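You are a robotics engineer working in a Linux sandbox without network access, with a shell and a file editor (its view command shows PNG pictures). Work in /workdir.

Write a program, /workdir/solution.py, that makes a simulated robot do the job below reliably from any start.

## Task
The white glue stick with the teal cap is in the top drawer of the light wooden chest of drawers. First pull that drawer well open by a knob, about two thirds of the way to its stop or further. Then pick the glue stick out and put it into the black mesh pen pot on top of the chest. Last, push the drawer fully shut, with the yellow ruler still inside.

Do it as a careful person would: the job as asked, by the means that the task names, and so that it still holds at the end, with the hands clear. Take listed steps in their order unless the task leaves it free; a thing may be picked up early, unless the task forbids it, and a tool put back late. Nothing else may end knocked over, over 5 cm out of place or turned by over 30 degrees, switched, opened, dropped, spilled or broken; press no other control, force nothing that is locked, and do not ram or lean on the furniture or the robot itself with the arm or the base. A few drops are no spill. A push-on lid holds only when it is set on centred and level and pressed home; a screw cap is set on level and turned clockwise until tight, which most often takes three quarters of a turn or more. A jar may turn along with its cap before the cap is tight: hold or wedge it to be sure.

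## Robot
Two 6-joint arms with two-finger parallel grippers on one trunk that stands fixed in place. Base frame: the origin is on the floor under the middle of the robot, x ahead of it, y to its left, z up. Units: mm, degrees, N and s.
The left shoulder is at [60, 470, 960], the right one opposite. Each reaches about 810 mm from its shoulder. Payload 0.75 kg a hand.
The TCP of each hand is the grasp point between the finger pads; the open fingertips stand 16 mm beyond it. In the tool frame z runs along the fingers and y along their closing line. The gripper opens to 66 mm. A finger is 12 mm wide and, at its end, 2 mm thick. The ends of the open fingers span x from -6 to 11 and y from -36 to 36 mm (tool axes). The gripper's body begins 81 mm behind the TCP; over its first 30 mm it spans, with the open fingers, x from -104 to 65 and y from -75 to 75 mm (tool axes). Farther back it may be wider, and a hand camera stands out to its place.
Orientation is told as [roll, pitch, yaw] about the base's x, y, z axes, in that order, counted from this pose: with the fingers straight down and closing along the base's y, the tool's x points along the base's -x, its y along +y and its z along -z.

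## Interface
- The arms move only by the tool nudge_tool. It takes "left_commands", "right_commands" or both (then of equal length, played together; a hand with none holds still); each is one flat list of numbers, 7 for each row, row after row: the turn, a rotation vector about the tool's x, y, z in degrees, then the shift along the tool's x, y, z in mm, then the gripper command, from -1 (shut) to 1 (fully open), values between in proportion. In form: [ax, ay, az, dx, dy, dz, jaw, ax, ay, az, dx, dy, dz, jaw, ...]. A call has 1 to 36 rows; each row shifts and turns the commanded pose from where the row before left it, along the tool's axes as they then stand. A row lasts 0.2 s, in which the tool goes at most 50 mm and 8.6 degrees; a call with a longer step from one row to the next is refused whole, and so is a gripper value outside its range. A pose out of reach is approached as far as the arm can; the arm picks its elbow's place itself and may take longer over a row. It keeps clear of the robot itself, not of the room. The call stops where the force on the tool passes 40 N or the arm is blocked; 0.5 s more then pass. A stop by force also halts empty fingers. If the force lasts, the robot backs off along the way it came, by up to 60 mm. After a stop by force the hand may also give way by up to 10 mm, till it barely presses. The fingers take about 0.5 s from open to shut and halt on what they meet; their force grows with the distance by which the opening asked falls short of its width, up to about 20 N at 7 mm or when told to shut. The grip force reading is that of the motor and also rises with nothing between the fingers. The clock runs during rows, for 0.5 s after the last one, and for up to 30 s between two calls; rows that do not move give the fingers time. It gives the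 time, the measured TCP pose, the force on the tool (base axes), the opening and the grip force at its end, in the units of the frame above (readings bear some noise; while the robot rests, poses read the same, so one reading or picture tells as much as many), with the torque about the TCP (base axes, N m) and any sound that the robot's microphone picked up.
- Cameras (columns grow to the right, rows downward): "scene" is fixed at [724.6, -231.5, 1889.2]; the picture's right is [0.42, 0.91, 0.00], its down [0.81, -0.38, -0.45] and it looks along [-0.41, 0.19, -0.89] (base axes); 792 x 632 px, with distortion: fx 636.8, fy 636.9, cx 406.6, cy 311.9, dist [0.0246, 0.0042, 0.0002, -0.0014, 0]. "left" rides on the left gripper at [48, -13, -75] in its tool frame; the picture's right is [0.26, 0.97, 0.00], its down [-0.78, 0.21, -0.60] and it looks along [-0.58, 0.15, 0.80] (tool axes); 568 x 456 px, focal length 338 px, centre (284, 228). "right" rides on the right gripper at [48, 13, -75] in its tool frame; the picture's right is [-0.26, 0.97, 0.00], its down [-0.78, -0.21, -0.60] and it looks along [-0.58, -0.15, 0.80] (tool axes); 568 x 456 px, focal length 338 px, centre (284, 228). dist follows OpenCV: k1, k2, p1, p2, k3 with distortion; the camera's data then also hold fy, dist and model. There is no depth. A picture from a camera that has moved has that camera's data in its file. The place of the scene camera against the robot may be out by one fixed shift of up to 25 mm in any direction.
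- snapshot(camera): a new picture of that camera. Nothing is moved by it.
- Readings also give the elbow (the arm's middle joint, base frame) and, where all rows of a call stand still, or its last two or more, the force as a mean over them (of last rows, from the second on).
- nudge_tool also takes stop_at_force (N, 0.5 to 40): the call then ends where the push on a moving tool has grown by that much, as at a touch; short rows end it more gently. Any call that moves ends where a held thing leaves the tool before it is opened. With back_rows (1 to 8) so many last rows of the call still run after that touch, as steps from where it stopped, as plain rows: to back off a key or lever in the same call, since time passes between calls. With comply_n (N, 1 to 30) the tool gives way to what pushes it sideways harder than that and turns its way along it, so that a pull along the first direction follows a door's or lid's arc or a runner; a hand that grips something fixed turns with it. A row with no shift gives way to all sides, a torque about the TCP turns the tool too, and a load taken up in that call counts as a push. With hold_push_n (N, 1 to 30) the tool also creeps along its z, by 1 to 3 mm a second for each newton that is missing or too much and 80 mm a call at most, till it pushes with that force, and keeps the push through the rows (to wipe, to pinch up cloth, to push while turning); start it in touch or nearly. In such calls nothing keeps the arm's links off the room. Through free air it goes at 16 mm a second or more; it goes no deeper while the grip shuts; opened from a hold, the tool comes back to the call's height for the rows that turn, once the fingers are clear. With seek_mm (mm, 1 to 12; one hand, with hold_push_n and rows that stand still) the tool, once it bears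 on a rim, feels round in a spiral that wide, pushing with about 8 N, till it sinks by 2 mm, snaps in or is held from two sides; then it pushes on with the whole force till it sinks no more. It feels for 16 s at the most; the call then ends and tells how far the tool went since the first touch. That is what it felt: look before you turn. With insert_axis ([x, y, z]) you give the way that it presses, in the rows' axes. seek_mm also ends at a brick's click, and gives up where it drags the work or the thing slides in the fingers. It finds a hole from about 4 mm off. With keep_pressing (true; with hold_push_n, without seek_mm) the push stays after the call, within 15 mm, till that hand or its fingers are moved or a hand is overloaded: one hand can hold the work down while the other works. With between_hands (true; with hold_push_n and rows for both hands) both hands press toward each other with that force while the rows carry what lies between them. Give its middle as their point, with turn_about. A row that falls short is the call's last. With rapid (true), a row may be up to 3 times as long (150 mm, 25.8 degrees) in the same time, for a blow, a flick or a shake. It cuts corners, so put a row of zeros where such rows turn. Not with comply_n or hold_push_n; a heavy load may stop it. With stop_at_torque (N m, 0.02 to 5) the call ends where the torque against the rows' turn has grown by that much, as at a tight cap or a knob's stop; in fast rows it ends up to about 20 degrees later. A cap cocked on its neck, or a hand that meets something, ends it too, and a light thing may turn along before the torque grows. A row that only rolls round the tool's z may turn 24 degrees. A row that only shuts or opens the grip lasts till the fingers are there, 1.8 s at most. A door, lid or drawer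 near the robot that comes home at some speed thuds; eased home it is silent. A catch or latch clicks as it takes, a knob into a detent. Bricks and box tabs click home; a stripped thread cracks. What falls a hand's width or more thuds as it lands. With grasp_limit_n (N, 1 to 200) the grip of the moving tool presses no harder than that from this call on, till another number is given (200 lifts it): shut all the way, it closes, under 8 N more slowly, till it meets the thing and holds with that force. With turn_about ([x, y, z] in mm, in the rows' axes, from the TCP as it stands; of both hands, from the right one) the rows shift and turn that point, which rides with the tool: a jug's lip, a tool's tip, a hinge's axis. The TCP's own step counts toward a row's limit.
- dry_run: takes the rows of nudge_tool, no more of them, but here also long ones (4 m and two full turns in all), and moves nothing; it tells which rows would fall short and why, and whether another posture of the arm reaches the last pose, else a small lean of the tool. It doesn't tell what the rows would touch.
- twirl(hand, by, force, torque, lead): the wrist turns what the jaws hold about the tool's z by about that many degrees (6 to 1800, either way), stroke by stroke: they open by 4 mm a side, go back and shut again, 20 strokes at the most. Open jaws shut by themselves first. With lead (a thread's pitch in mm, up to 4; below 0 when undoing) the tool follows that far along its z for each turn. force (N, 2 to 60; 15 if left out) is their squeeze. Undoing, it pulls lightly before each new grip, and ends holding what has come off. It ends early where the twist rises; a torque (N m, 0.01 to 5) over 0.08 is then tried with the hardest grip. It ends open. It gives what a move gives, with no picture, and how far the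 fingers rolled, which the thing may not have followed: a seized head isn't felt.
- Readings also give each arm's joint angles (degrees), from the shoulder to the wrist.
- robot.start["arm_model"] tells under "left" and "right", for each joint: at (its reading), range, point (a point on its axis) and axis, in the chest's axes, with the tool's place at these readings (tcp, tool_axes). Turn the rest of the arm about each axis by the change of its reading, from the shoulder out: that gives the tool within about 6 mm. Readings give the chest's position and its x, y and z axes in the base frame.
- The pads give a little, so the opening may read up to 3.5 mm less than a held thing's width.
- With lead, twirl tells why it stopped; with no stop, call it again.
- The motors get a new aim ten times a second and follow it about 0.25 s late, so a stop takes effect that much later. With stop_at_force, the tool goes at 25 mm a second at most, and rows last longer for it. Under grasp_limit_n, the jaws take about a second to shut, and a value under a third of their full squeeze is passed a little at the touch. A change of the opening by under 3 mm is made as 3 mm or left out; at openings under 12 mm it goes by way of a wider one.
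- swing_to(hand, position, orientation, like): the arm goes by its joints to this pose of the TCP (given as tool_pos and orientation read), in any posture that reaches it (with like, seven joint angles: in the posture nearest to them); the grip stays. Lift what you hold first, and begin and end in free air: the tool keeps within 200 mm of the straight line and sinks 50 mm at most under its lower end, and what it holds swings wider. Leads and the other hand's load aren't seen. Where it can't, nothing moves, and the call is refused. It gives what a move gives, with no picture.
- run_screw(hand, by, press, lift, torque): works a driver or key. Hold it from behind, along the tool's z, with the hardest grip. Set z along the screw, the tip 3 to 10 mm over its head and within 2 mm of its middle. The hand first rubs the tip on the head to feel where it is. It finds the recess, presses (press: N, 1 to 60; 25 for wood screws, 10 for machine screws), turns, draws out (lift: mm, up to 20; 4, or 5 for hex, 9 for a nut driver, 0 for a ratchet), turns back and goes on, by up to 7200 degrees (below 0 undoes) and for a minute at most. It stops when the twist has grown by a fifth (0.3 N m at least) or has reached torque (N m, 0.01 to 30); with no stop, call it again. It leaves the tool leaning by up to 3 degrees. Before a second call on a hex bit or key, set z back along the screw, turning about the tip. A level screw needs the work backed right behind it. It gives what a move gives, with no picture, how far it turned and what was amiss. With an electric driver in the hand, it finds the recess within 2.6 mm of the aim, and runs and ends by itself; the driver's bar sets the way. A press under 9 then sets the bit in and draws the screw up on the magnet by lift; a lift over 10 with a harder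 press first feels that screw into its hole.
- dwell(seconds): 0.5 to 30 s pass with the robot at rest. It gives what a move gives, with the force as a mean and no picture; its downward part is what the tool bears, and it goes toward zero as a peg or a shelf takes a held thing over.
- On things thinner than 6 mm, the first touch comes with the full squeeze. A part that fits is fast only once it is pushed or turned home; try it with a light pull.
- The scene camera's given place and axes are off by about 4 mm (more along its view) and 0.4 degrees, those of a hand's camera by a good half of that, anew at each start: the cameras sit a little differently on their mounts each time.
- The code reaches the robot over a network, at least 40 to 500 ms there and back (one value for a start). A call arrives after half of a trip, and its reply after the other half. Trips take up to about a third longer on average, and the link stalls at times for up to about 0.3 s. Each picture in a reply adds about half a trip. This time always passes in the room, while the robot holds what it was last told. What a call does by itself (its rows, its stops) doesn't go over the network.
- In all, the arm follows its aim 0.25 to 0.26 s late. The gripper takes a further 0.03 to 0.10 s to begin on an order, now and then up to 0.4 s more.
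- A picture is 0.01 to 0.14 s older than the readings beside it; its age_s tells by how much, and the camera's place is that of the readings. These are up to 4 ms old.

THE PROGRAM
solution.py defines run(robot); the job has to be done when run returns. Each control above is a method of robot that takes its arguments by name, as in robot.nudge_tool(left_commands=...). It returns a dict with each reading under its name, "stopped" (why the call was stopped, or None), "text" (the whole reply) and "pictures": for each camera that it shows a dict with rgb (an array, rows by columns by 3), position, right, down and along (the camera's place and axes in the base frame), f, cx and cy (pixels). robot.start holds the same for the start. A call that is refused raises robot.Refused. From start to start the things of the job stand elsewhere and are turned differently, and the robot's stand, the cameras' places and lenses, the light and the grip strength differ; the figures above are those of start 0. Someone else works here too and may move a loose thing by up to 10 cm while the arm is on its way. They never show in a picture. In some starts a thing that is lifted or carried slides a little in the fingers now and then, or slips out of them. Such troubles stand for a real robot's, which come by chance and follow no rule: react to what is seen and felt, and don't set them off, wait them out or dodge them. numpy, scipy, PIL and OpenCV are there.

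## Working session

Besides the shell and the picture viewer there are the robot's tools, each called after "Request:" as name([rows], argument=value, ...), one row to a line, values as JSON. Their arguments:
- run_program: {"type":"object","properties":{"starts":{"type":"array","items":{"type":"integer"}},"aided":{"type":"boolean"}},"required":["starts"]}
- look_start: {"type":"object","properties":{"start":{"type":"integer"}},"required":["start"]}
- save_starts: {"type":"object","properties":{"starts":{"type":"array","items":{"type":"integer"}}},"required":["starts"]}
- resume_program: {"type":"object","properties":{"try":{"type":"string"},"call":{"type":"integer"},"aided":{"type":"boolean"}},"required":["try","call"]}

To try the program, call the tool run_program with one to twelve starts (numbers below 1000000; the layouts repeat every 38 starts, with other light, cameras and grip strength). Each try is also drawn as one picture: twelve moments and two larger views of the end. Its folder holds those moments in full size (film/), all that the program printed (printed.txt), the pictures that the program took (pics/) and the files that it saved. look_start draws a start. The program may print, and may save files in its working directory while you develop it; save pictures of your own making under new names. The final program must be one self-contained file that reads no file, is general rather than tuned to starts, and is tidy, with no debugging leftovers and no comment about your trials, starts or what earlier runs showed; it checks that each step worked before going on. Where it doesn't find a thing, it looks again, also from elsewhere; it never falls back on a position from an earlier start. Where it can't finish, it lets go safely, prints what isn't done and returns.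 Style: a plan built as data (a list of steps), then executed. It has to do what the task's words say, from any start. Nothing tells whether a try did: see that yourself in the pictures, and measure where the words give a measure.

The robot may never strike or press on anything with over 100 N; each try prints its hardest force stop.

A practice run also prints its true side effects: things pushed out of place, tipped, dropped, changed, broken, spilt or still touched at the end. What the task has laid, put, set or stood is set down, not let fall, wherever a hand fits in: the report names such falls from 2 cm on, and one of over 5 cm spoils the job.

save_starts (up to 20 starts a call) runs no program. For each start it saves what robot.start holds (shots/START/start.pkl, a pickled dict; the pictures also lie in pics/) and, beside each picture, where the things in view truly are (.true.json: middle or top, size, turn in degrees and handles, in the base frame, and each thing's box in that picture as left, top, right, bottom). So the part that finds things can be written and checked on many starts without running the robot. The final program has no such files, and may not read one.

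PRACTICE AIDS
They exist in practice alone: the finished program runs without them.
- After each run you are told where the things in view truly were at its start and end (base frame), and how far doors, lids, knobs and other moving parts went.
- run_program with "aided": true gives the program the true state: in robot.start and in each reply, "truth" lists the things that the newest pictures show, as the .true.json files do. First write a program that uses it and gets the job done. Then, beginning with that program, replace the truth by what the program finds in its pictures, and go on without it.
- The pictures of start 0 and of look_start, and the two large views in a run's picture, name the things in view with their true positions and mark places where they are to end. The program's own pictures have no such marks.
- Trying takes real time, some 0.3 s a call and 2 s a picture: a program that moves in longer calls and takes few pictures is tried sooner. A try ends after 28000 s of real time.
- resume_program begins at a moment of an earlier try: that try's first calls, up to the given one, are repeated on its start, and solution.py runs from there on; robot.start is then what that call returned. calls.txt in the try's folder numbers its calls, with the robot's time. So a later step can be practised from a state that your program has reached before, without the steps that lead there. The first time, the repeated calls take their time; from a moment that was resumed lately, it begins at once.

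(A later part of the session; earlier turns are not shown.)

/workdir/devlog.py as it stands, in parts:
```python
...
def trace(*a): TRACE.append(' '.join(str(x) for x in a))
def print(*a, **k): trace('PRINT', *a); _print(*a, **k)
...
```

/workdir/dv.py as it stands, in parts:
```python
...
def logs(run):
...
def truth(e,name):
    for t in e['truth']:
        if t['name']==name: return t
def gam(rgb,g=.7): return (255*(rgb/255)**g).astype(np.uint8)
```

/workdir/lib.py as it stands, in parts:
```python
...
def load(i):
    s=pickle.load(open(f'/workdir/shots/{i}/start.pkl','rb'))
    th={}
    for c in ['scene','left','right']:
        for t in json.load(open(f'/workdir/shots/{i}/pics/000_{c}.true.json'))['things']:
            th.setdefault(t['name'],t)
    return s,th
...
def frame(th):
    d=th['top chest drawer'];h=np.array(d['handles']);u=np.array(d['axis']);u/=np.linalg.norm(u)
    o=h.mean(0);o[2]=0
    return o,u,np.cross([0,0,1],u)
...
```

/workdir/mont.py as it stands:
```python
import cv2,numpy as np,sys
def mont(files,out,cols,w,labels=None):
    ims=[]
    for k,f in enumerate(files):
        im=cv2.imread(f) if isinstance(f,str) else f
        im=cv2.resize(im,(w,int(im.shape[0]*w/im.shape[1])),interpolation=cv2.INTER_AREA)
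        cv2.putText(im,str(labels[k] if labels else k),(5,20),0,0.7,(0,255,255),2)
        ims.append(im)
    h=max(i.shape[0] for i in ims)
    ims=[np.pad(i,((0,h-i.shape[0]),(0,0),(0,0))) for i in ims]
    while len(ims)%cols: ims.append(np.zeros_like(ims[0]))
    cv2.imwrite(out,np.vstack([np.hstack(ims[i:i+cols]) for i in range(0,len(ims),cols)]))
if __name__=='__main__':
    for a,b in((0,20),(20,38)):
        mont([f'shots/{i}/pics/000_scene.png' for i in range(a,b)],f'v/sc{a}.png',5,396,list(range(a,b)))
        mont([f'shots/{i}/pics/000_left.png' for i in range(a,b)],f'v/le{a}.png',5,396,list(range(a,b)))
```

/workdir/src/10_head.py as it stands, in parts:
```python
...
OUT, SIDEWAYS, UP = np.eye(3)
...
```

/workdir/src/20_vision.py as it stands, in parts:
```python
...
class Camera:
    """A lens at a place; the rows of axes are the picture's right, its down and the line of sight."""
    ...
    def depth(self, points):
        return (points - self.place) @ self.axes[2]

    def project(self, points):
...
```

View /workdir/v/a.png

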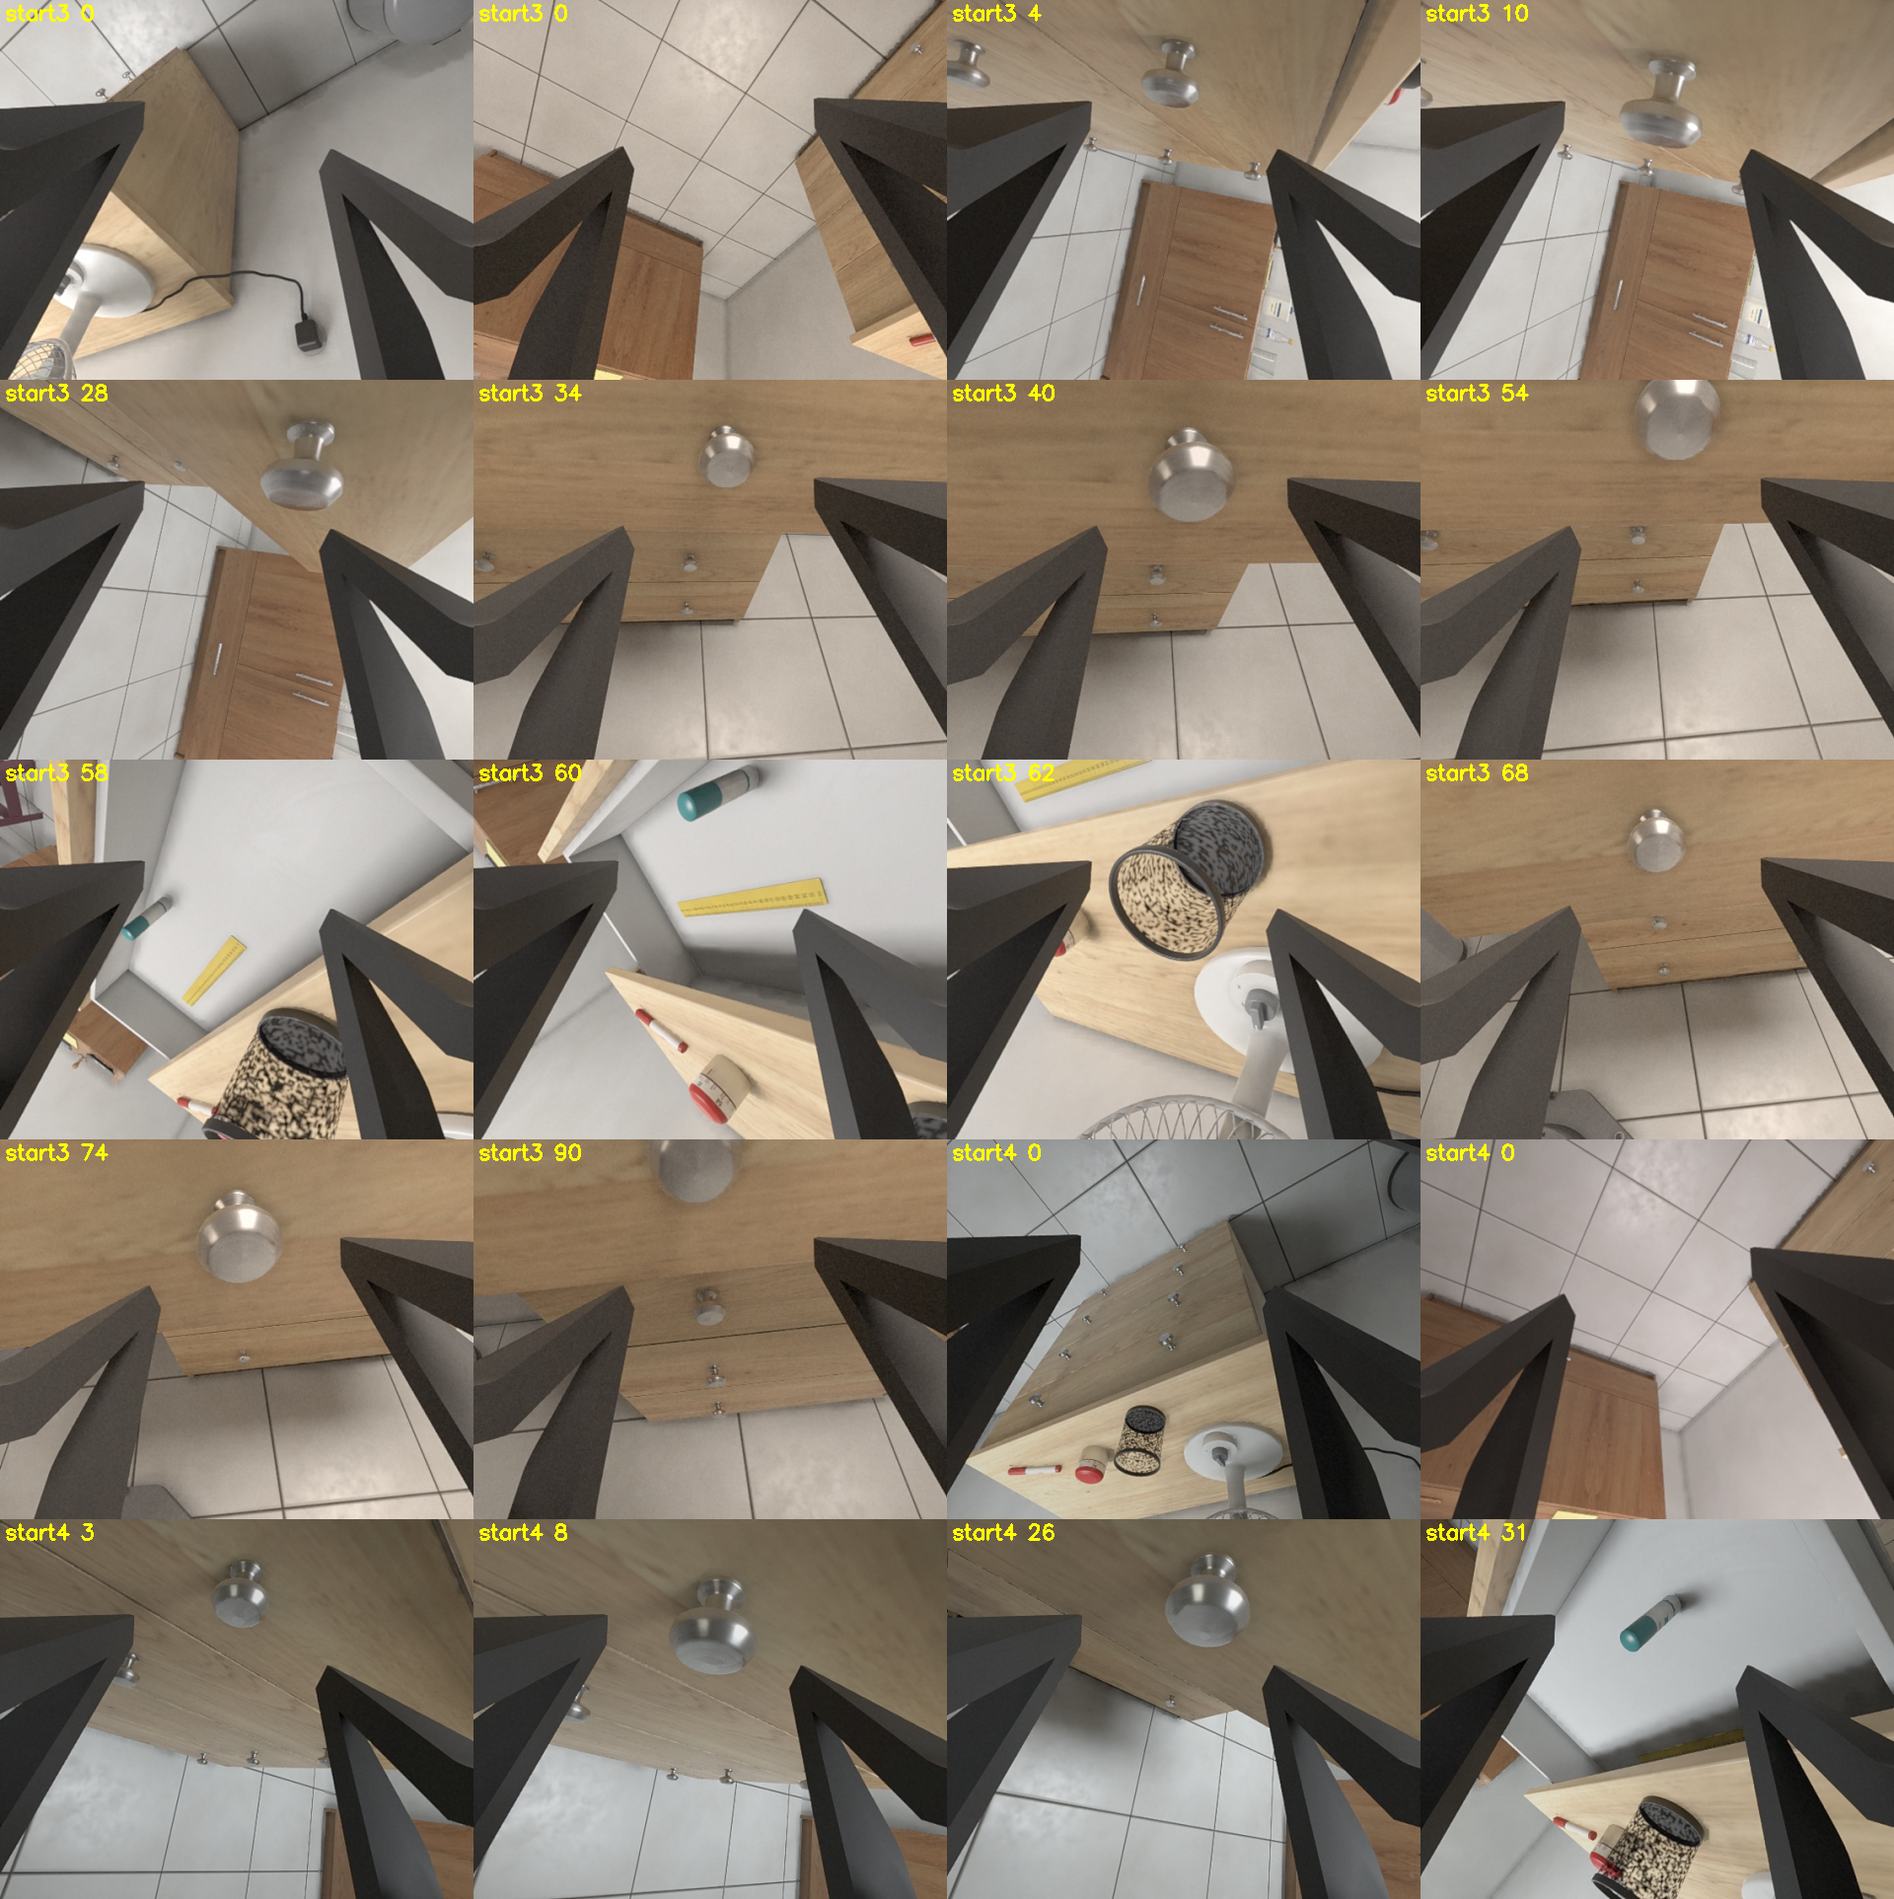

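```bash
cd /workdir; cat t21.py; OMP_NUM_THREADS=1 python3 t21.py 2>&1 | tail -30; ls runs/013_start0; grep -c . runs/013_start0/calls.txt; head -3 runs/013_start0/calls.txt | cut -c1-300; cat solution.py | tail -40
```

```text
from dv import *
np.set_printoptions(precision=2)
lk=Linkage('right')
def jac(q):
    p,R=lk.pose(q);J=[]
    for s in np.eye(6)*.01:
        p2,R2=lk.pose(q+s);J.append(np.append((p2-p)/1000,np.radians(spin_of(R2@R.T)))/np.radians(.01))
    return np.array(J).T
for st in(0,5,30):
    D=pickle.load(open(f'runs/013_start{st}/fr.pkl','rb'))
    lag=np.array([d['a']-d['q'] for d in D]);mv=np.array([d['q']-d['q0'] for d in D]);tau=np.array([jac(d['q']).T@np.append(d['F'],d['M']) for d in D])
    print('start',st)
    for j in range(6):
        o=[]
        for b in range(3):
            s=slice(10*b,10*b+10);P=mv[s,j]>.5;N=mv[s,j]<-.5
            o.append('lag+ %5.2f±%.2f lag- %5.2f±%.2f tau %5.2f %5.2f'%(lag[s,j][P].mean(),lag[s,j][P].std(),lag[s,j][N].mean(),lag[s,j][N].std(),tau[s,j][P].mean(),tau[s,j][N].mean()))
        print(j+1,' | '.join(o))
start 0
1 lag+  0.35±0.12 lag-  0.09±0.12 tau -0.15  0.12 | lag+  0.12±0.05 lag- -0.19±0.09 tau  1.31 -0.51 | lag+  0.32±0.05 lag-  0.06±0.07 tau -0.12  0.34
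2 lag+  0.40±0.11 lag- -1.34±0.12 tau  0.46  1.18 | lag+ -0.21±0.13 lag- -2.56±0.08 tau -0.67  1.56 | lag+ -0.71±0.37 lag- -2.59±0.18 tau  0.64 -0.77
3 lag+  0.34±0.09 lag- -0.69±0.03 tau -4.14  3.84 | lag+  0.67±0.11 lag- -0.20±0.27 tau -3.78  4.68 | lag+  0.58±0.46 lag-  0.41±0.61 tau -1.44  1.67
4 lag+ -0.27±0.15 lag- -0.68±0.19 tau  0.03  0.06 | lag+ -0.04±0.06 lag- -0.40±0.09 tau -0.59  0.09 | lag+ -0.61±0.26 lag- -0.95±0.15 tau  0.11  0.24
5 lag+  0.25±0.17 lag- -0.23±0.11 tau  0.12  0.46 | lag+ -0.08±0.13 lag- -0.60±0.16 tau -1.30  3.27 | lag+ -0.27±0.34 lag- -0.71±0.07 tau  1.68 -1.48
6 lag+  0.41±0.15 lag- -0.02±0.12 tau -0.02  0.04 | lag+  0.02±0.22 lag- -0.26±0.07 tau -0.02  0.07 | lag+  0.19±0.27 lag-  0.13±0.18 tau -0.05  0.04
start 5
1 lag+  0.36±0.05 lag-  0.08±0.05 tau -0.30  0.39 | lag+  0.16±0.09 lag- -0.18±0.06 tau  0.86 -1.03 | lag+  0.32±0.01 lag- -0.00±0.08 tau  0.85 -0.13
2 lag+  0.26±0.12 lag- -1.50±0.16 tau  0.64  1.10 | lag+ -0.18±0.11 lag- -2.81±0.03 tau -0.15  1.56 | lag+ -0.75±0.47 lag- -3.28±0.31 tau -1.31  0.34
3 lag+  0.29±0.22 lag- -0.53±0.07 tau -3.73  3.26 | lag+  0.68±0.16 lag- -0.14±0.12 tau -2.54  4.07 | lag+  1.65±0.59 lag-  1.34±0.92 tau -2.84  1.68
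4 lag+ -0.33±0.10 lag- -0.72±0.10 tau -0.01  0.21 | lag+ -0.09±0.08 lag- -0.40±0.13 tau -0.50  0.01 | lag+ -0.84±0.17 lag- -1.12±0.09 tau -0.16  0.33
5 lag+  0.25±0.19 lag- -0.41±0.12 tau  0.43  0.66 | lag+ -0.19±0.09 lag- -0.65±0.14 tau -1.73  3.74 | lag+ -0.82±0.60 lag- -0.97±0.25 tau  2.81 -1.85
6 lag+  0.44±0.26 lag-  0.02±0.16 tau -0.03  0.02 | lag+  0.07±0.13 lag- -0.22±0.08 tau -0.03  0.04 | lag+  0.72±0.17 lag-  0.65±0.24 tau -0.06  0.02
start 30
1 lag+  0.47±0.12 lag-  0.09±0.10 tau -0.09  0.31 | lag+  0.19±0.06 lag- -0.12±0.05 tau  1.05  0.10 | lag+  0.40±0.05 lag-  0.04±0.06 tau -1.07  0.04
2 lag+  0.35±0.02 lag- -1.53±0.09 tau  0.48  0.96 | lag+ -0.24±0.15 lag- -2.68±0.12 tau  0.23  1.17 | lag+ -0.59±0.51 lag- -3.03±0.08 tau -1.42  1.93
3 lag+  0.32±0.13 lag- -0.52±0.06 tau -3.81  2.52 | lag+  0.56±0.16 lag- -0.08±0.05 tau -1.87  4.10 | lag+  0.78±0.53 lag-  0.33±0.27 tau -0.55  3.16
4 lag+ -0.31±0.12 lag- -0.69±0.09 tau -0.09  0.21 | lag+ -0.06±0.14 lag- -0.50±0.11 tau -0.42  0.00 | lag+ -0.64±0.14 lag- -0.98±0.14 tau -0.04  0.37
5 lag+  0.27±0.11 lag- -0.31±0.08 tau  0.14  0.31 | lag+ -0.21±0.09 lag- -0.64±0.18 tau -1.60  4.22 | lag+ -0.36±0.10 lag- -0.85±0.32 tau  2.75 -0.93
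6 lag+  0.41±0.16 lag-  0.11±0.19 tau -0.03  0.04 | lag+ -0.02±0.12 lag- -0.18±0.10 tau -0.01  0.05 | lag+  0.21±0.19 lag-  0.22±0.16 tau -0.02  0.02
calls.txt
film
film.png
fr.pkl
pics
printed.txt
solution.py
36
1 2.3 s nudge_tool
2 4.6 s nudge_tool
3 6.6 s nudge_tool
        heading, tilt, roll = np.mgrid[0:360:15, 0:76:15, -60:61:30].reshape(3, -1)
        axes = about(2, heading) @ about(1, -tilt) @ about(2, roll) @ np.diag([-1, 1, -1])
        mount = arm.mount()
        eye = target - distance * axes @ unit(mount.axes[2] - 0.25 * mount.axes[1])
        pose = eye - axes @ mount.place, axes
        joints = arm.solve(*pose)
        fit = (arm.ease(pose, arm.width) > 5) & ~hidden(np.tile(target, (len(eye), 1)), eye, chest_boxes(self.room.opening))
        fit[fit] = arm.clearance(joints[fit]) > arm.margin(arm.joints) + 10
        if not fit.any():
            raise Failure("there is no place to look from")
        cost = np.linalg.norm((joints - arm.joints) * (1, 1, 1, 0.5, 0.5, 0.5), axis=1) + 3 * np.abs(
            np.degrees(np.arcsin(unit(eye - target)[:, 2])) - 50)
        arm.travel(joints[np.where(fit, cost, np.inf).argmin()])
        return arm.look()
import pickle
np.set_printoptions(suppress=True, linewidth=220, precision=2)
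class Spy:
    def __init__(s, r): s.r = r; s.start = r.start
    def nudge_tool(s, **k):
        s.last = s.r.nudge_tool(**k); return s.last
def run(robot):
    room=Room();spy=Spy(robot);out=[]
    arm=Arm(spy,'right',room)
    rng=np.random.default_rng(1)
    for base in ([-30,-10,90,0,90,0],[-40,45,60,40,70,30],[-40,25,40,-40,50,-60]):
        base=np.array(base,float)
        arm.send(arm.linkage.between(arm.aim,base,28))
        for k in range(10):
            step=rng.choice([-1,1],6)*rng.choice([1,2.5,4,6],6)
            goal=base+np.clip(arm.aim+step-base,-8,8)
            q0,a0=arm.joints,arm.aim
            arm.send(arm.linkage.between(arm.aim,goal,8))
            r=spy.last
            out.append(dict(q0=q0,a0=a0,a=arm.aim,q=arm.joints,F=r['right_force'],M=r['right_moment'],stopped=r['stopped']))
    pickle.dump(out,open('fr.pkl','wb'))
    arm.send(arm.linkage.between(arm.aim,np.array([-90,20,100,0,60,0.]),28))
    arm.send(arm.linkage.between(arm.aim,np.array([-108,20,100,0,60,0.]),20))
    print(arm.aim,arm.joints,spy.last['stopped'],spy.last['text'][:300])
    arm.send(arm.linkage.between(arm.aim,np.array([-90,20,100,0,60,0.]),20))
    print(arm.aim,arm.joints,spy.last['stopped'],spy.last['text'][:100])
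```

```bash
cd /workdir; cat > t32.py <<'E'
from dv import *
import re
for st in(0,5,30):
    D=pickle.load(open(f'runs/013_start{st}/fr.pkl','rb'))
    print(st,[ (int(d['q'][2]),int(np.linalg.norm(d['F']))) for d in D[10:]], [d['stopped'] for d in D if d['stopped']])
rows=[]
for f in glob.glob('runs/0[01][0189]_start*/trace.txt'):
    for l in open(f):
        m=re.search(r'q \[(.*?)\] F \[(.*?)\] w ([\d.]+)',l)
        if m: rows.append([*map(float,m[1].split()),np.linalg.norm([*map(float,m[2].split())]),float(m[3])])
R=np.array(rows);free=R[R[:,7]>60]
for lo in range(20,130,10):
    s=free[(free[:,2]>=lo)&(free[:,2]<lo+10)]
    if len(s): print('elbow',lo,len(s),np.percentile(s[:,6],[50,90,100]))
for lo in range(10,60,10):
    s=free[(free[:,4]>=lo)&(free[:,4]<lo+10)]
    if len(s): print('q5',lo,len(s),np.percentile(s[:,6],[50,90,100]))
E
python3 t32.py; grep -B1 -A1 STOPPED runs/0[01][0189]_start*/trace.txt | grep -A1 STOPPED | grep -v STOPPED | grep -v '^--' | cut -c1-200 | sed 's/lag.*q /q /' | awk '{$1=$1};1' | grep -v ' 13 at' | head -50
```

```text
0 [(61, 26), (67, 22), (67, 5), (64, 17), (62, 24), (66, 6), (63, 7), (57, 23), (51, 26), (53, 7), (38, 14), (32, 17), (36, 23), (33, 31), (31, 2), (30, 9), (35, 31), (37, 11), (31, 7), (34, 36)] []
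5 [(61, 22), (67, 23), (67, 5), (64, 15), (62, 22), (66, 6), (63, 8), (57, 22), (52, 24), (53, 10), (37, 19), (32, 9), (36, 7), (32, 31), (30, 10), (29, 30), (33, 34), (35, 15), (30, 32), (34, 16)] []
30 [(61, 25), (67, 23), (67, 2), (64, 18), (63, 21), (66, 4), (63, 7), (57, 18), (52, 24), (53, 23), (37, 30), (33, 6), (36, 7), (33, 31), (31, 24), (31, 13), (34, 21), (37, 21), (31, 14), (34, 22)] []
elbow 30 2 [1.1 1.3 1.4]
elbow 40 16 [ 6.3 20.3 25.2]
elbow 50 38 [ 9.3 27.6 31.3]
elbow 60 40 [16.9 25.2 29.9]
elbow 70 110 [16.8 21.5 33.7]
elbow 80 177 [17.2 19.8 33.1]
elbow 90 164 [ 9.4 18.4 26.7]
elbow 100 31 [ 7.3 17.6 22.1]
elbow 110 18 [11.4 18.3 19.1]
elbow 120 16 [ 6.6 17.  17.4]
q5 10 3 [21.9 22.4 22.5]
q5 20 14 [18.7 21.4 21.6]
q5 30 67 [18.  20.5 21.3]
q5 40 108 [17.2 21.1 33.7]
q5 50 117 [16.  19.7 33.1]
runs/009_start10/trace.txt- #14 l 9 at [ 215.5 -200.7 785.1] q [ 67 59 63 -66 64 -18] F [ 8.8 13.1 -0.3] w 33.5 30.8 T 52.6
runs/009_start11/trace.txt- #14 l 9 at [ 122.4 -200.3 783.7] q [ 60 57 70 -67 59 -17] F [ 8.4 15.4 -0.7] w 30.6 29.2 T 46.6
runs/009_start12/trace.txt- #13 l 9 at [ 225.6 -202.7 787.3] q [ 66 57 65 -50 75 148] F [12.6 16.9 -0.4] w 31.2 22.1 T 42.5
runs/009_start13/trace.txt- #13 l 9 at [ 240.7 -203.2 789.2] q [ 69 58 62 -53 77 146] F [12.5 16.4 -0.5] w 31.0 32.6 T 46.8
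runs/009_start14/trace.txt- #13 l 9 at [ 257.4 -198.5 785.3] q [ 67 64 51 -51 72 -35] F [13.3 22.4 -0.9] w 31.0 33.4 T 47.2
runs/009_start14/trace.txt- #16 l 4 at [ 257.2 -198.2 785. ] q [ 68 66 46 -50 76 -37] F [ 4.9 11.2 -0.5] w 31.0 33.4 T 52.5
runs/009_start15/trace.txt- #15 l 9 at [ 305.6 -201. 781.5] q [ 70 59 64 -64 59 -16] F [7.2 6.7 0.4] w 31.2 32.5 T 51.5
runs/009_start16/trace.txt- #13 l 9 at [ 150.4 -203.4 786.9] q [ 65 57 65 -56 75 141] F [10.4 13.5 0.9] w 30.4 32.6 T 43.0
runs/009_start16/trace.txt- #15 l 4 at [ 183. -203.9 787.2] q [ 68 62 55 -54 84 139] F [3. 3. 0.8] w 30.4 32.3 T 47.3
runs/009_start16/trace.txt- #16 l 9 at [ 188.3 -204. 787.2] q [ 69 65 50 -54 88 138] F [12.9 21.8 -1.7] w 30.4 33.3 T 49.4
runs/009_start17/trace.txt- #16 l 8 at [ 155.6 -199.4 785.2] q [ 64 66 57 -82 58 6] F [ 6.2 11.1 -2. ] w 30.7 33.1 T 57.6
runs/009_start18/trace.txt- #16 l 9 at [ 257.2 -199.3 784.2] q [ 65 60 59 -56 66 -31] F [ 8.4 11.2 0.4] w 31.3 33.4 T 52.9
runs/009_start18/trace.txt- #20 l 4 at [ 281.5 -198.9 783.5] q [ 67 67 46 -53 76 -34] F [10.6 20.6 -0.9] w 31.3 32.9 T 60.6
runs/009_start9/trace.txt- #14 l 8 at [ 224.5 -200.6 786.7] q [ 73 61 56 -49 79 146] F [14.4 17.3 -1.9] w 31.0 33.2 T 47.1
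runs/010_start19/trace.txt- #13 l 9 at [ 33.7 -199.7 782.6] q [ 43 53 75 -63 45 -32] F [ 2.4 -3.1 0.6] w 30.8 33.3 T 39.8
runs/010_start19/trace.txt- #33 l 4 at [ 306.3 -197.2 784.5] q [ 71 66 44 -45 74 -34] F [10.3 17.4 0.8] w 32.2 30.5 T 71.5
runs/010_start19/trace.txt- #36 l 4 at [ 306. -197. 784.3] q [ 71 68 40 -44 77 -35] F [ -5.9 -11.2 1.3] w 31.8 30.6 T 75.7
runs/010_start20/trace.txt- #9 l 9 at [ 12.8 -198.6 786.6] q [ 36 57 71 -93 27 -3] F [ 4.5 -12.7 3.6] w 31.5 22.0 T 39.1
runs/010_start20/trace.txt- #24 l 9 at [ 62.5 -198.7 787.3] q [ 42 56 73 -91 32 0] F [ 4.5 -1.6 2.2] w 32.3 21.6 T 63.7
runs/010_start22/trace.txt- #14 l 9 at [ 159.4 -201.9 787.8] q [ 67 58 63 -53 77 142] F [12. 16.9 -0.2] w 31.3 22.8 T 45.6
runs/010_start23/trace.txt- #17 l 8 at [ 246.9 -200.1 786. ] q [ 68 67 56 -83 58 4] F [11.8 18. -4. ] w 31.0 33.1 T 50.4
runs/010_start23/trace.txt- #22 l 4 at [ 246.9 -199.7 785.9] q [ 68 69 50 -80 62 1] F [-1.4 -3.7 1.1] w 31.0 33.0 T 58.0
runs/010_start24/trace.txt- #14 l 9 at [ 208.2 -203.4 786.9] q [ 67 57 66 -56 74 142] F [-2.5 -4.7 1.3] w 30.7 26.8 T 49.2
runs/010_start24/trace.txt- #15 l 9 at [ 241.3 -203.9 786.9] q [ 70 62 55 -53 82 141] F [11.7 15.7 -0.8] w 30.7 26.8 T 52.3
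runs/010_start25/trace.txt- #14 l 9 at [ 209. -200.5 782.2] q [ 68 61 66 -74 63 -1] F [ 9.5 12.7 -2.1] w 30.8 32.8 T 44.5
runs/010_start25/trace.txt- #16 l 4 at [ 221.2 -200.7 782.3] q [ 69 65 58 -71 68 -5] F [ 0. -1. -0.1] w 30.8 32.7 T 47.4
runs/010_start26/trace.txt- #13 l 9 at [ 197.8 -203.6 788.2] q [ 64 56 68 -52 73 148] F [ 8.9 15. 0.8] w 30.8 27.3 T 42.7
runs/010_start26/trace.txt- #16 l 9 at [ 243.2 -204.2 788.7] q [ 69 61 56 -49 83 147] F [13.4 19.4 -0.5] w 31.0 26.9 T 47.4
runs/010_start27/trace.txt- #15 l 9 at [ 184.8 -198.3 785.7] q [ 68 63 61 -72 69 -3] F [12.9 18.5 -4.2] w 30.9 33.0 T 48.8
runs/010_start27/trace.txt- #18 l 4 at [ 184.8 -198.1 785.6] q [ 68 66 55 -69 74 -6] F [ 6.1 12.8 -1.8] w 30.7 32.9 T 53.9
runs/010_start28/trace.txt- #39 r 28 at [247.2 95.6 842.5] q [ -76 33 131 72 84 -132] F [-0.1 -1.6 4.2] w 65.9 0.1 T 93.9
runs/011_start29/trace.txt- #15 l 9 at [ 330.8 -197.3 785. ] q [ 70 63 48 -37 85 -51] F [3.1 5.3 2. ] w 31.0 32.6 T 52.0
runs/011_start29/trace.txt- #18 l 4 at [ 330.6 -197.2 784.7] q [ 70 65 45 -37 88 -52] F [4.2 7.8 0.5] w 31.0 32.8 T 56.1
runs/011_start29/trace.txt- #21 l 4 at [ 330.4 -196.8 784.5] q [ 70 67 41 -37 90 -53] F [ 7.8 14.9 0.5] w 31.0 32.9 T 60.2
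runs/011_start30/trace.txt- #15 l 9 at [ 195.8 -197. 780.6] q [ 67 63 52 -50 69 -29] F [13.6 25. 0. ] w 30.4 21.0 T 49.0
runs/011_start31/trace.txt- #14 l 9 at [ 185.2 -202. 784.6] q [ 60 63 64 -88 54 9] F [ 8.6 11.1 -1.7] w 31.0 22.0 T 52.0
runs/011_start31/trace.txt- #18 l 7 at [ 239.8 -202. 784.1] q [ 66 69 50 -78 63 1] F [10. 15.2 -3.1] w 31.0 22.1 T 60.2
runs/011_start31/trace.txt- #25 l 6 at [ 241.1 -202.4 784.4] q [ 67 71 47 -77 65 -1] F [-11.2 -21.9 2.5] w 31.0 21.8 T 73.2
runs/011_start32/trace.txt- #11 l 9 at [ 17.6 -199.9 785.5] q [ 35 58 75 -116 31 30] F [ 4. -5.8 1.3] w 30.7 28.5 T 40.9
runs/011_start32/trace.txt- #14 l 7 at [ 21.2 -214.4 778.7] q [ 36 57 79 -118 32 32] F [ 3.7 -15.3 5.4] w 65.7 0.0 T 44.8
runs/011_start32/trace.txt- #28 l 9 at [ 37.3 -199.8 785.7] q [ 38 57 76 -114 33 29] F [ 3.7 -3.1 0.5] w 31.1 28.8 T 64.4
runs/011_start32/trace.txt- #47 l 9 at [ 251.4 -199.9 785.8] q [ 62 63 64 -84 54 13] F [ 8.4 11.6 -2.3] w 30.9 29.0 T 96.5
runs/011_start33/trace.txt- #17 l 7 at [ 253.6 -200.3 784.4] q [ 72 64 59 -73 69 -8] F [14.2 19. -1. ] w 31.2 33.1 T 51.4
runs/011_start33/trace.txt- #22 l 4 at [ 253.1 -199.6 784.1] q [ 72 67 54 -71 72 -11] F [ 1.5 2.2 -0.3] w 31.2 33.9 T 58.6
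runs/011_start34/trace.txt- #12 l 9 at [ 196. -201.7 788.4] q [ 68 58 63 -46 76 148] F [12.5 18.5 0.4] w 31.0 32.7 T 42.0
runs/011_start34/trace.txt- #13 l 9 at [ 201.7 -201.7 788.3] q [ 68 61 57 -44 81 146] F [13.7 21.1 -0.8] w 30.8 32.8 T 43.8
runs/011_start35/trace.txt- #15 l 8 at [ 323.5 -197.8 787.1] q [ 69 63 49 -38 86 -50] F [14.6 25. 0. ] w 33.6 31.8 T 51.5
runs/011_start35/trace.txt- #18 l 4 at [ 323.9 -197.5 787.1] q [ 69 65 45 -38 89 -51] F [ 3.3 6.9 -0.6] w 33.6 32.0 T 55.9
runs/011_start35/trace.txt- #20 l 4 at [ 324.2 -197.4 787.2] q [ 69 66 42 -38 91 -51] F [1.8 5.3 0.1] w 33.6 31.7 T 59.1
runs/011_start37/trace.txt- #15 l 9 at [ 139.9 -201.8 782.8] q [ 61 59 61 -55 65 -33] F [5.1 9.3 0. ] w 31.0 33.0 T 50.9
```

```bash
cd /workdir; cat > t33.py <<'E'
from dv import *
for i in range(38):
    s,th=load(i);o,u,v=frame(th);A=np.column_stack([u,v,[0,0,1]]);h=np.degrees(np.arctan2(u[1],u[0]))
    out=f'{i} shoulderL {((np.array([60,470,960])-o)@A)[:2].round()} '
    for k in('pen pot','desk fan','desk fan vanes','kitchen timer'):
        t=th.get(k)
        if t:
            c=t.get('centre') or t.get('handles',[None])[0]
            out+=f"| {k.split()[-1]} {((np.array(c)-o)@A).round().astype(int)} "+(f"{t.get('size')} {(t.get('yaw',0)-h)%180:.0f}" if k=='desk fan' else '')
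    print(out)
print(th['desk fan'],th['desk fan vanes'],th.keys())
E
python3 t33.py
```

```text
0 shoulderL [ 111. -790.] | pot [ -57 -265  949] | vanes [-226 -220 1165] 
1 shoulderL [  61. -690.] | pot [-64 -46 949] | fan [-267 -220 1099] [268.0, 220.0, 399.0] 90| vanes [-225 -220 1165] 
2 shoulderL [  11. -740.] | pot [ -70 -240  949] | fan [-267 -220 1099] [268.0, 220.0, 399.0] 90| vanes [-226 -220 1165] 
3 shoulderL [ 111. -840.] | pot [ -58 -187  949] 
4 shoulderL [ 211. -740.] | pot [ -82 -114  949] 
5 shoulderL [ 211. -740.] | pot [ -76 -268  949] 
6 shoulderL [ 211. -740.] | pot [ -51 -273  949] 
7 shoulderL [ 161. -840.] | pot [ -94 -247  949] 
8 shoulderL [  62. -790.] | pot [-82 -89 949] | vanes [-226 -220 1165] 
9 shoulderL [ 111. -740.] | pot [-92 -37 949] | vanes [-225 -220 1165] 
10 shoulderL [ 161. -790.] | pot [ -76 -112  949] 
11 shoulderL [ 111. -790.] | pot [ -69 -125  949] | vanes [-226 -220 1165] 
12 shoulderL [ 161. -740.] | pot [-55 -72 949] | vanes [-226 -220 1165] 
13 shoulderL [ 161. -740.] | pot [ -81 -156  949] | vanes [-226 -220 1165] 
14 shoulderL [ 161. -790.] | pot [ -70 -264  949] | vanes [-225 -220 1165] 
15 shoulderL [ 211. -790.] | pot [ -64 -124  949] 
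16 shoulderL [ 111. -740.] | pot [ -67 -217  949] | vanes [-225 -220 1165] 
17 shoulderL [ 111. -840.] | pot [ -62 -210  949] 
18 shoulderL [ 211. -790.] | pot [ -57 -213  949] 
19 shoulderL [ 161. -790.] | pot [ -51 -163  949] 
20 shoulderL [ 211. -840.] | pot [ -80 -281  949] 
21 shoulderL [  11. -740.] | pot [-59 -63 949] | fan [-267 -220 1099] [268.0, 220.0, 399.0] 90| vanes [-226 -220 1165] 
22 shoulderL [ 111. -740.] | pot [-93 -58 949] | vanes [-225 -220 1165] 
23 shoulderL [ 161. -840.] | pot [ -60 -223  949] 
24 shoulderL [ 161. -740.] | pot [-68 -45 949] 
25 shoulderL [ 161. -790.] | pot [ -54 -263  949] 
26 shoulderL [ 161. -740.] | pot [ -80 -170  949] | vanes [-226 -220 1165] 
27 shoulderL [ 111. -790.] | pot [ -64 -204  949] | vanes [-226 -220 1165] 
28 shoulderL [  476. -1020.] | pot [-74 -38 949] 
29 shoulderL [ 211. -740.] | pot [-62 -77 949] | vanes [-225 -220 1165] 
30 shoulderL [ 111. -790.] | pot [ -55 -168  949] 
31 shoulderL [ 161. -840.] | pot [ -60 -224  949] 
32 shoulderL [ 211. -840.] | pot [ -87 -220  949] 
33 shoulderL [ 161. -790.] | pot [ -52 -256  949] 
34 shoulderL [ 111. -740.] | pot [-43 -49 949] 
35 shoulderL [ 211. -740.] | pot [ -61 -109  949] | vanes [-225 -220 1165] 
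36 shoulderL [  62. -790.] | pot [ -62 -162  949] | vanes [-226 -220 1165] 
37 shoulderL [ 111. -790.] | pot [ -85 -211  949] | vanes [-226 -220 1165] Traceback (most recent call last):
  File "/workdir/t33.py", line 11, in <module>
    print(th['desk fan'],th['desk fan vanes'],th.keys())
          ~~^^^^^^^^^^^^
KeyError: 'desk fan'
```

```bash
cd /workdir; cat > t34.py <<'E'
from dv import *
ims=[];lab=[]
def chest(e,p): return p
for run,ns in (('007_start3',(58,60)),('007_start4',(31,33,35,37)),('007_start1',(77,))):
    L=logs(run)
    for e in L:
        if e['n'] in ns and e['side']!='scene':
            d=truth(e,'top chest drawer');o,u,v=frame({'top chest drawer':d});o=o-u*d['now'];A=np.column_stack([u,v,UP])
            c=(np.array(truth(e,'glue stick')['centre'])-o)@A;cam=Camera(e['raw'],*e['cam'])
            p=cam.project(c).astype(int);r=int(70*338/cam.depth(c))
            im=np.pad(gam(e['raw']['rgb']),((200,200),(200,200),(0,0)))[p[1]+200-r:p[1]+200+r,p[0]+200-r:p[0]+200+r,::-1]
            ims.append(cv2.resize(im,(460,460),interpolation=cv2.INTER_CUBIC));lab.append(f'{run[4:]} {e["n"]} {cam.depth(c):.0f}')
mont(ims,'v/a.png',4,460,lab)
E
python3 t34.py
```

```text
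(no output)
```

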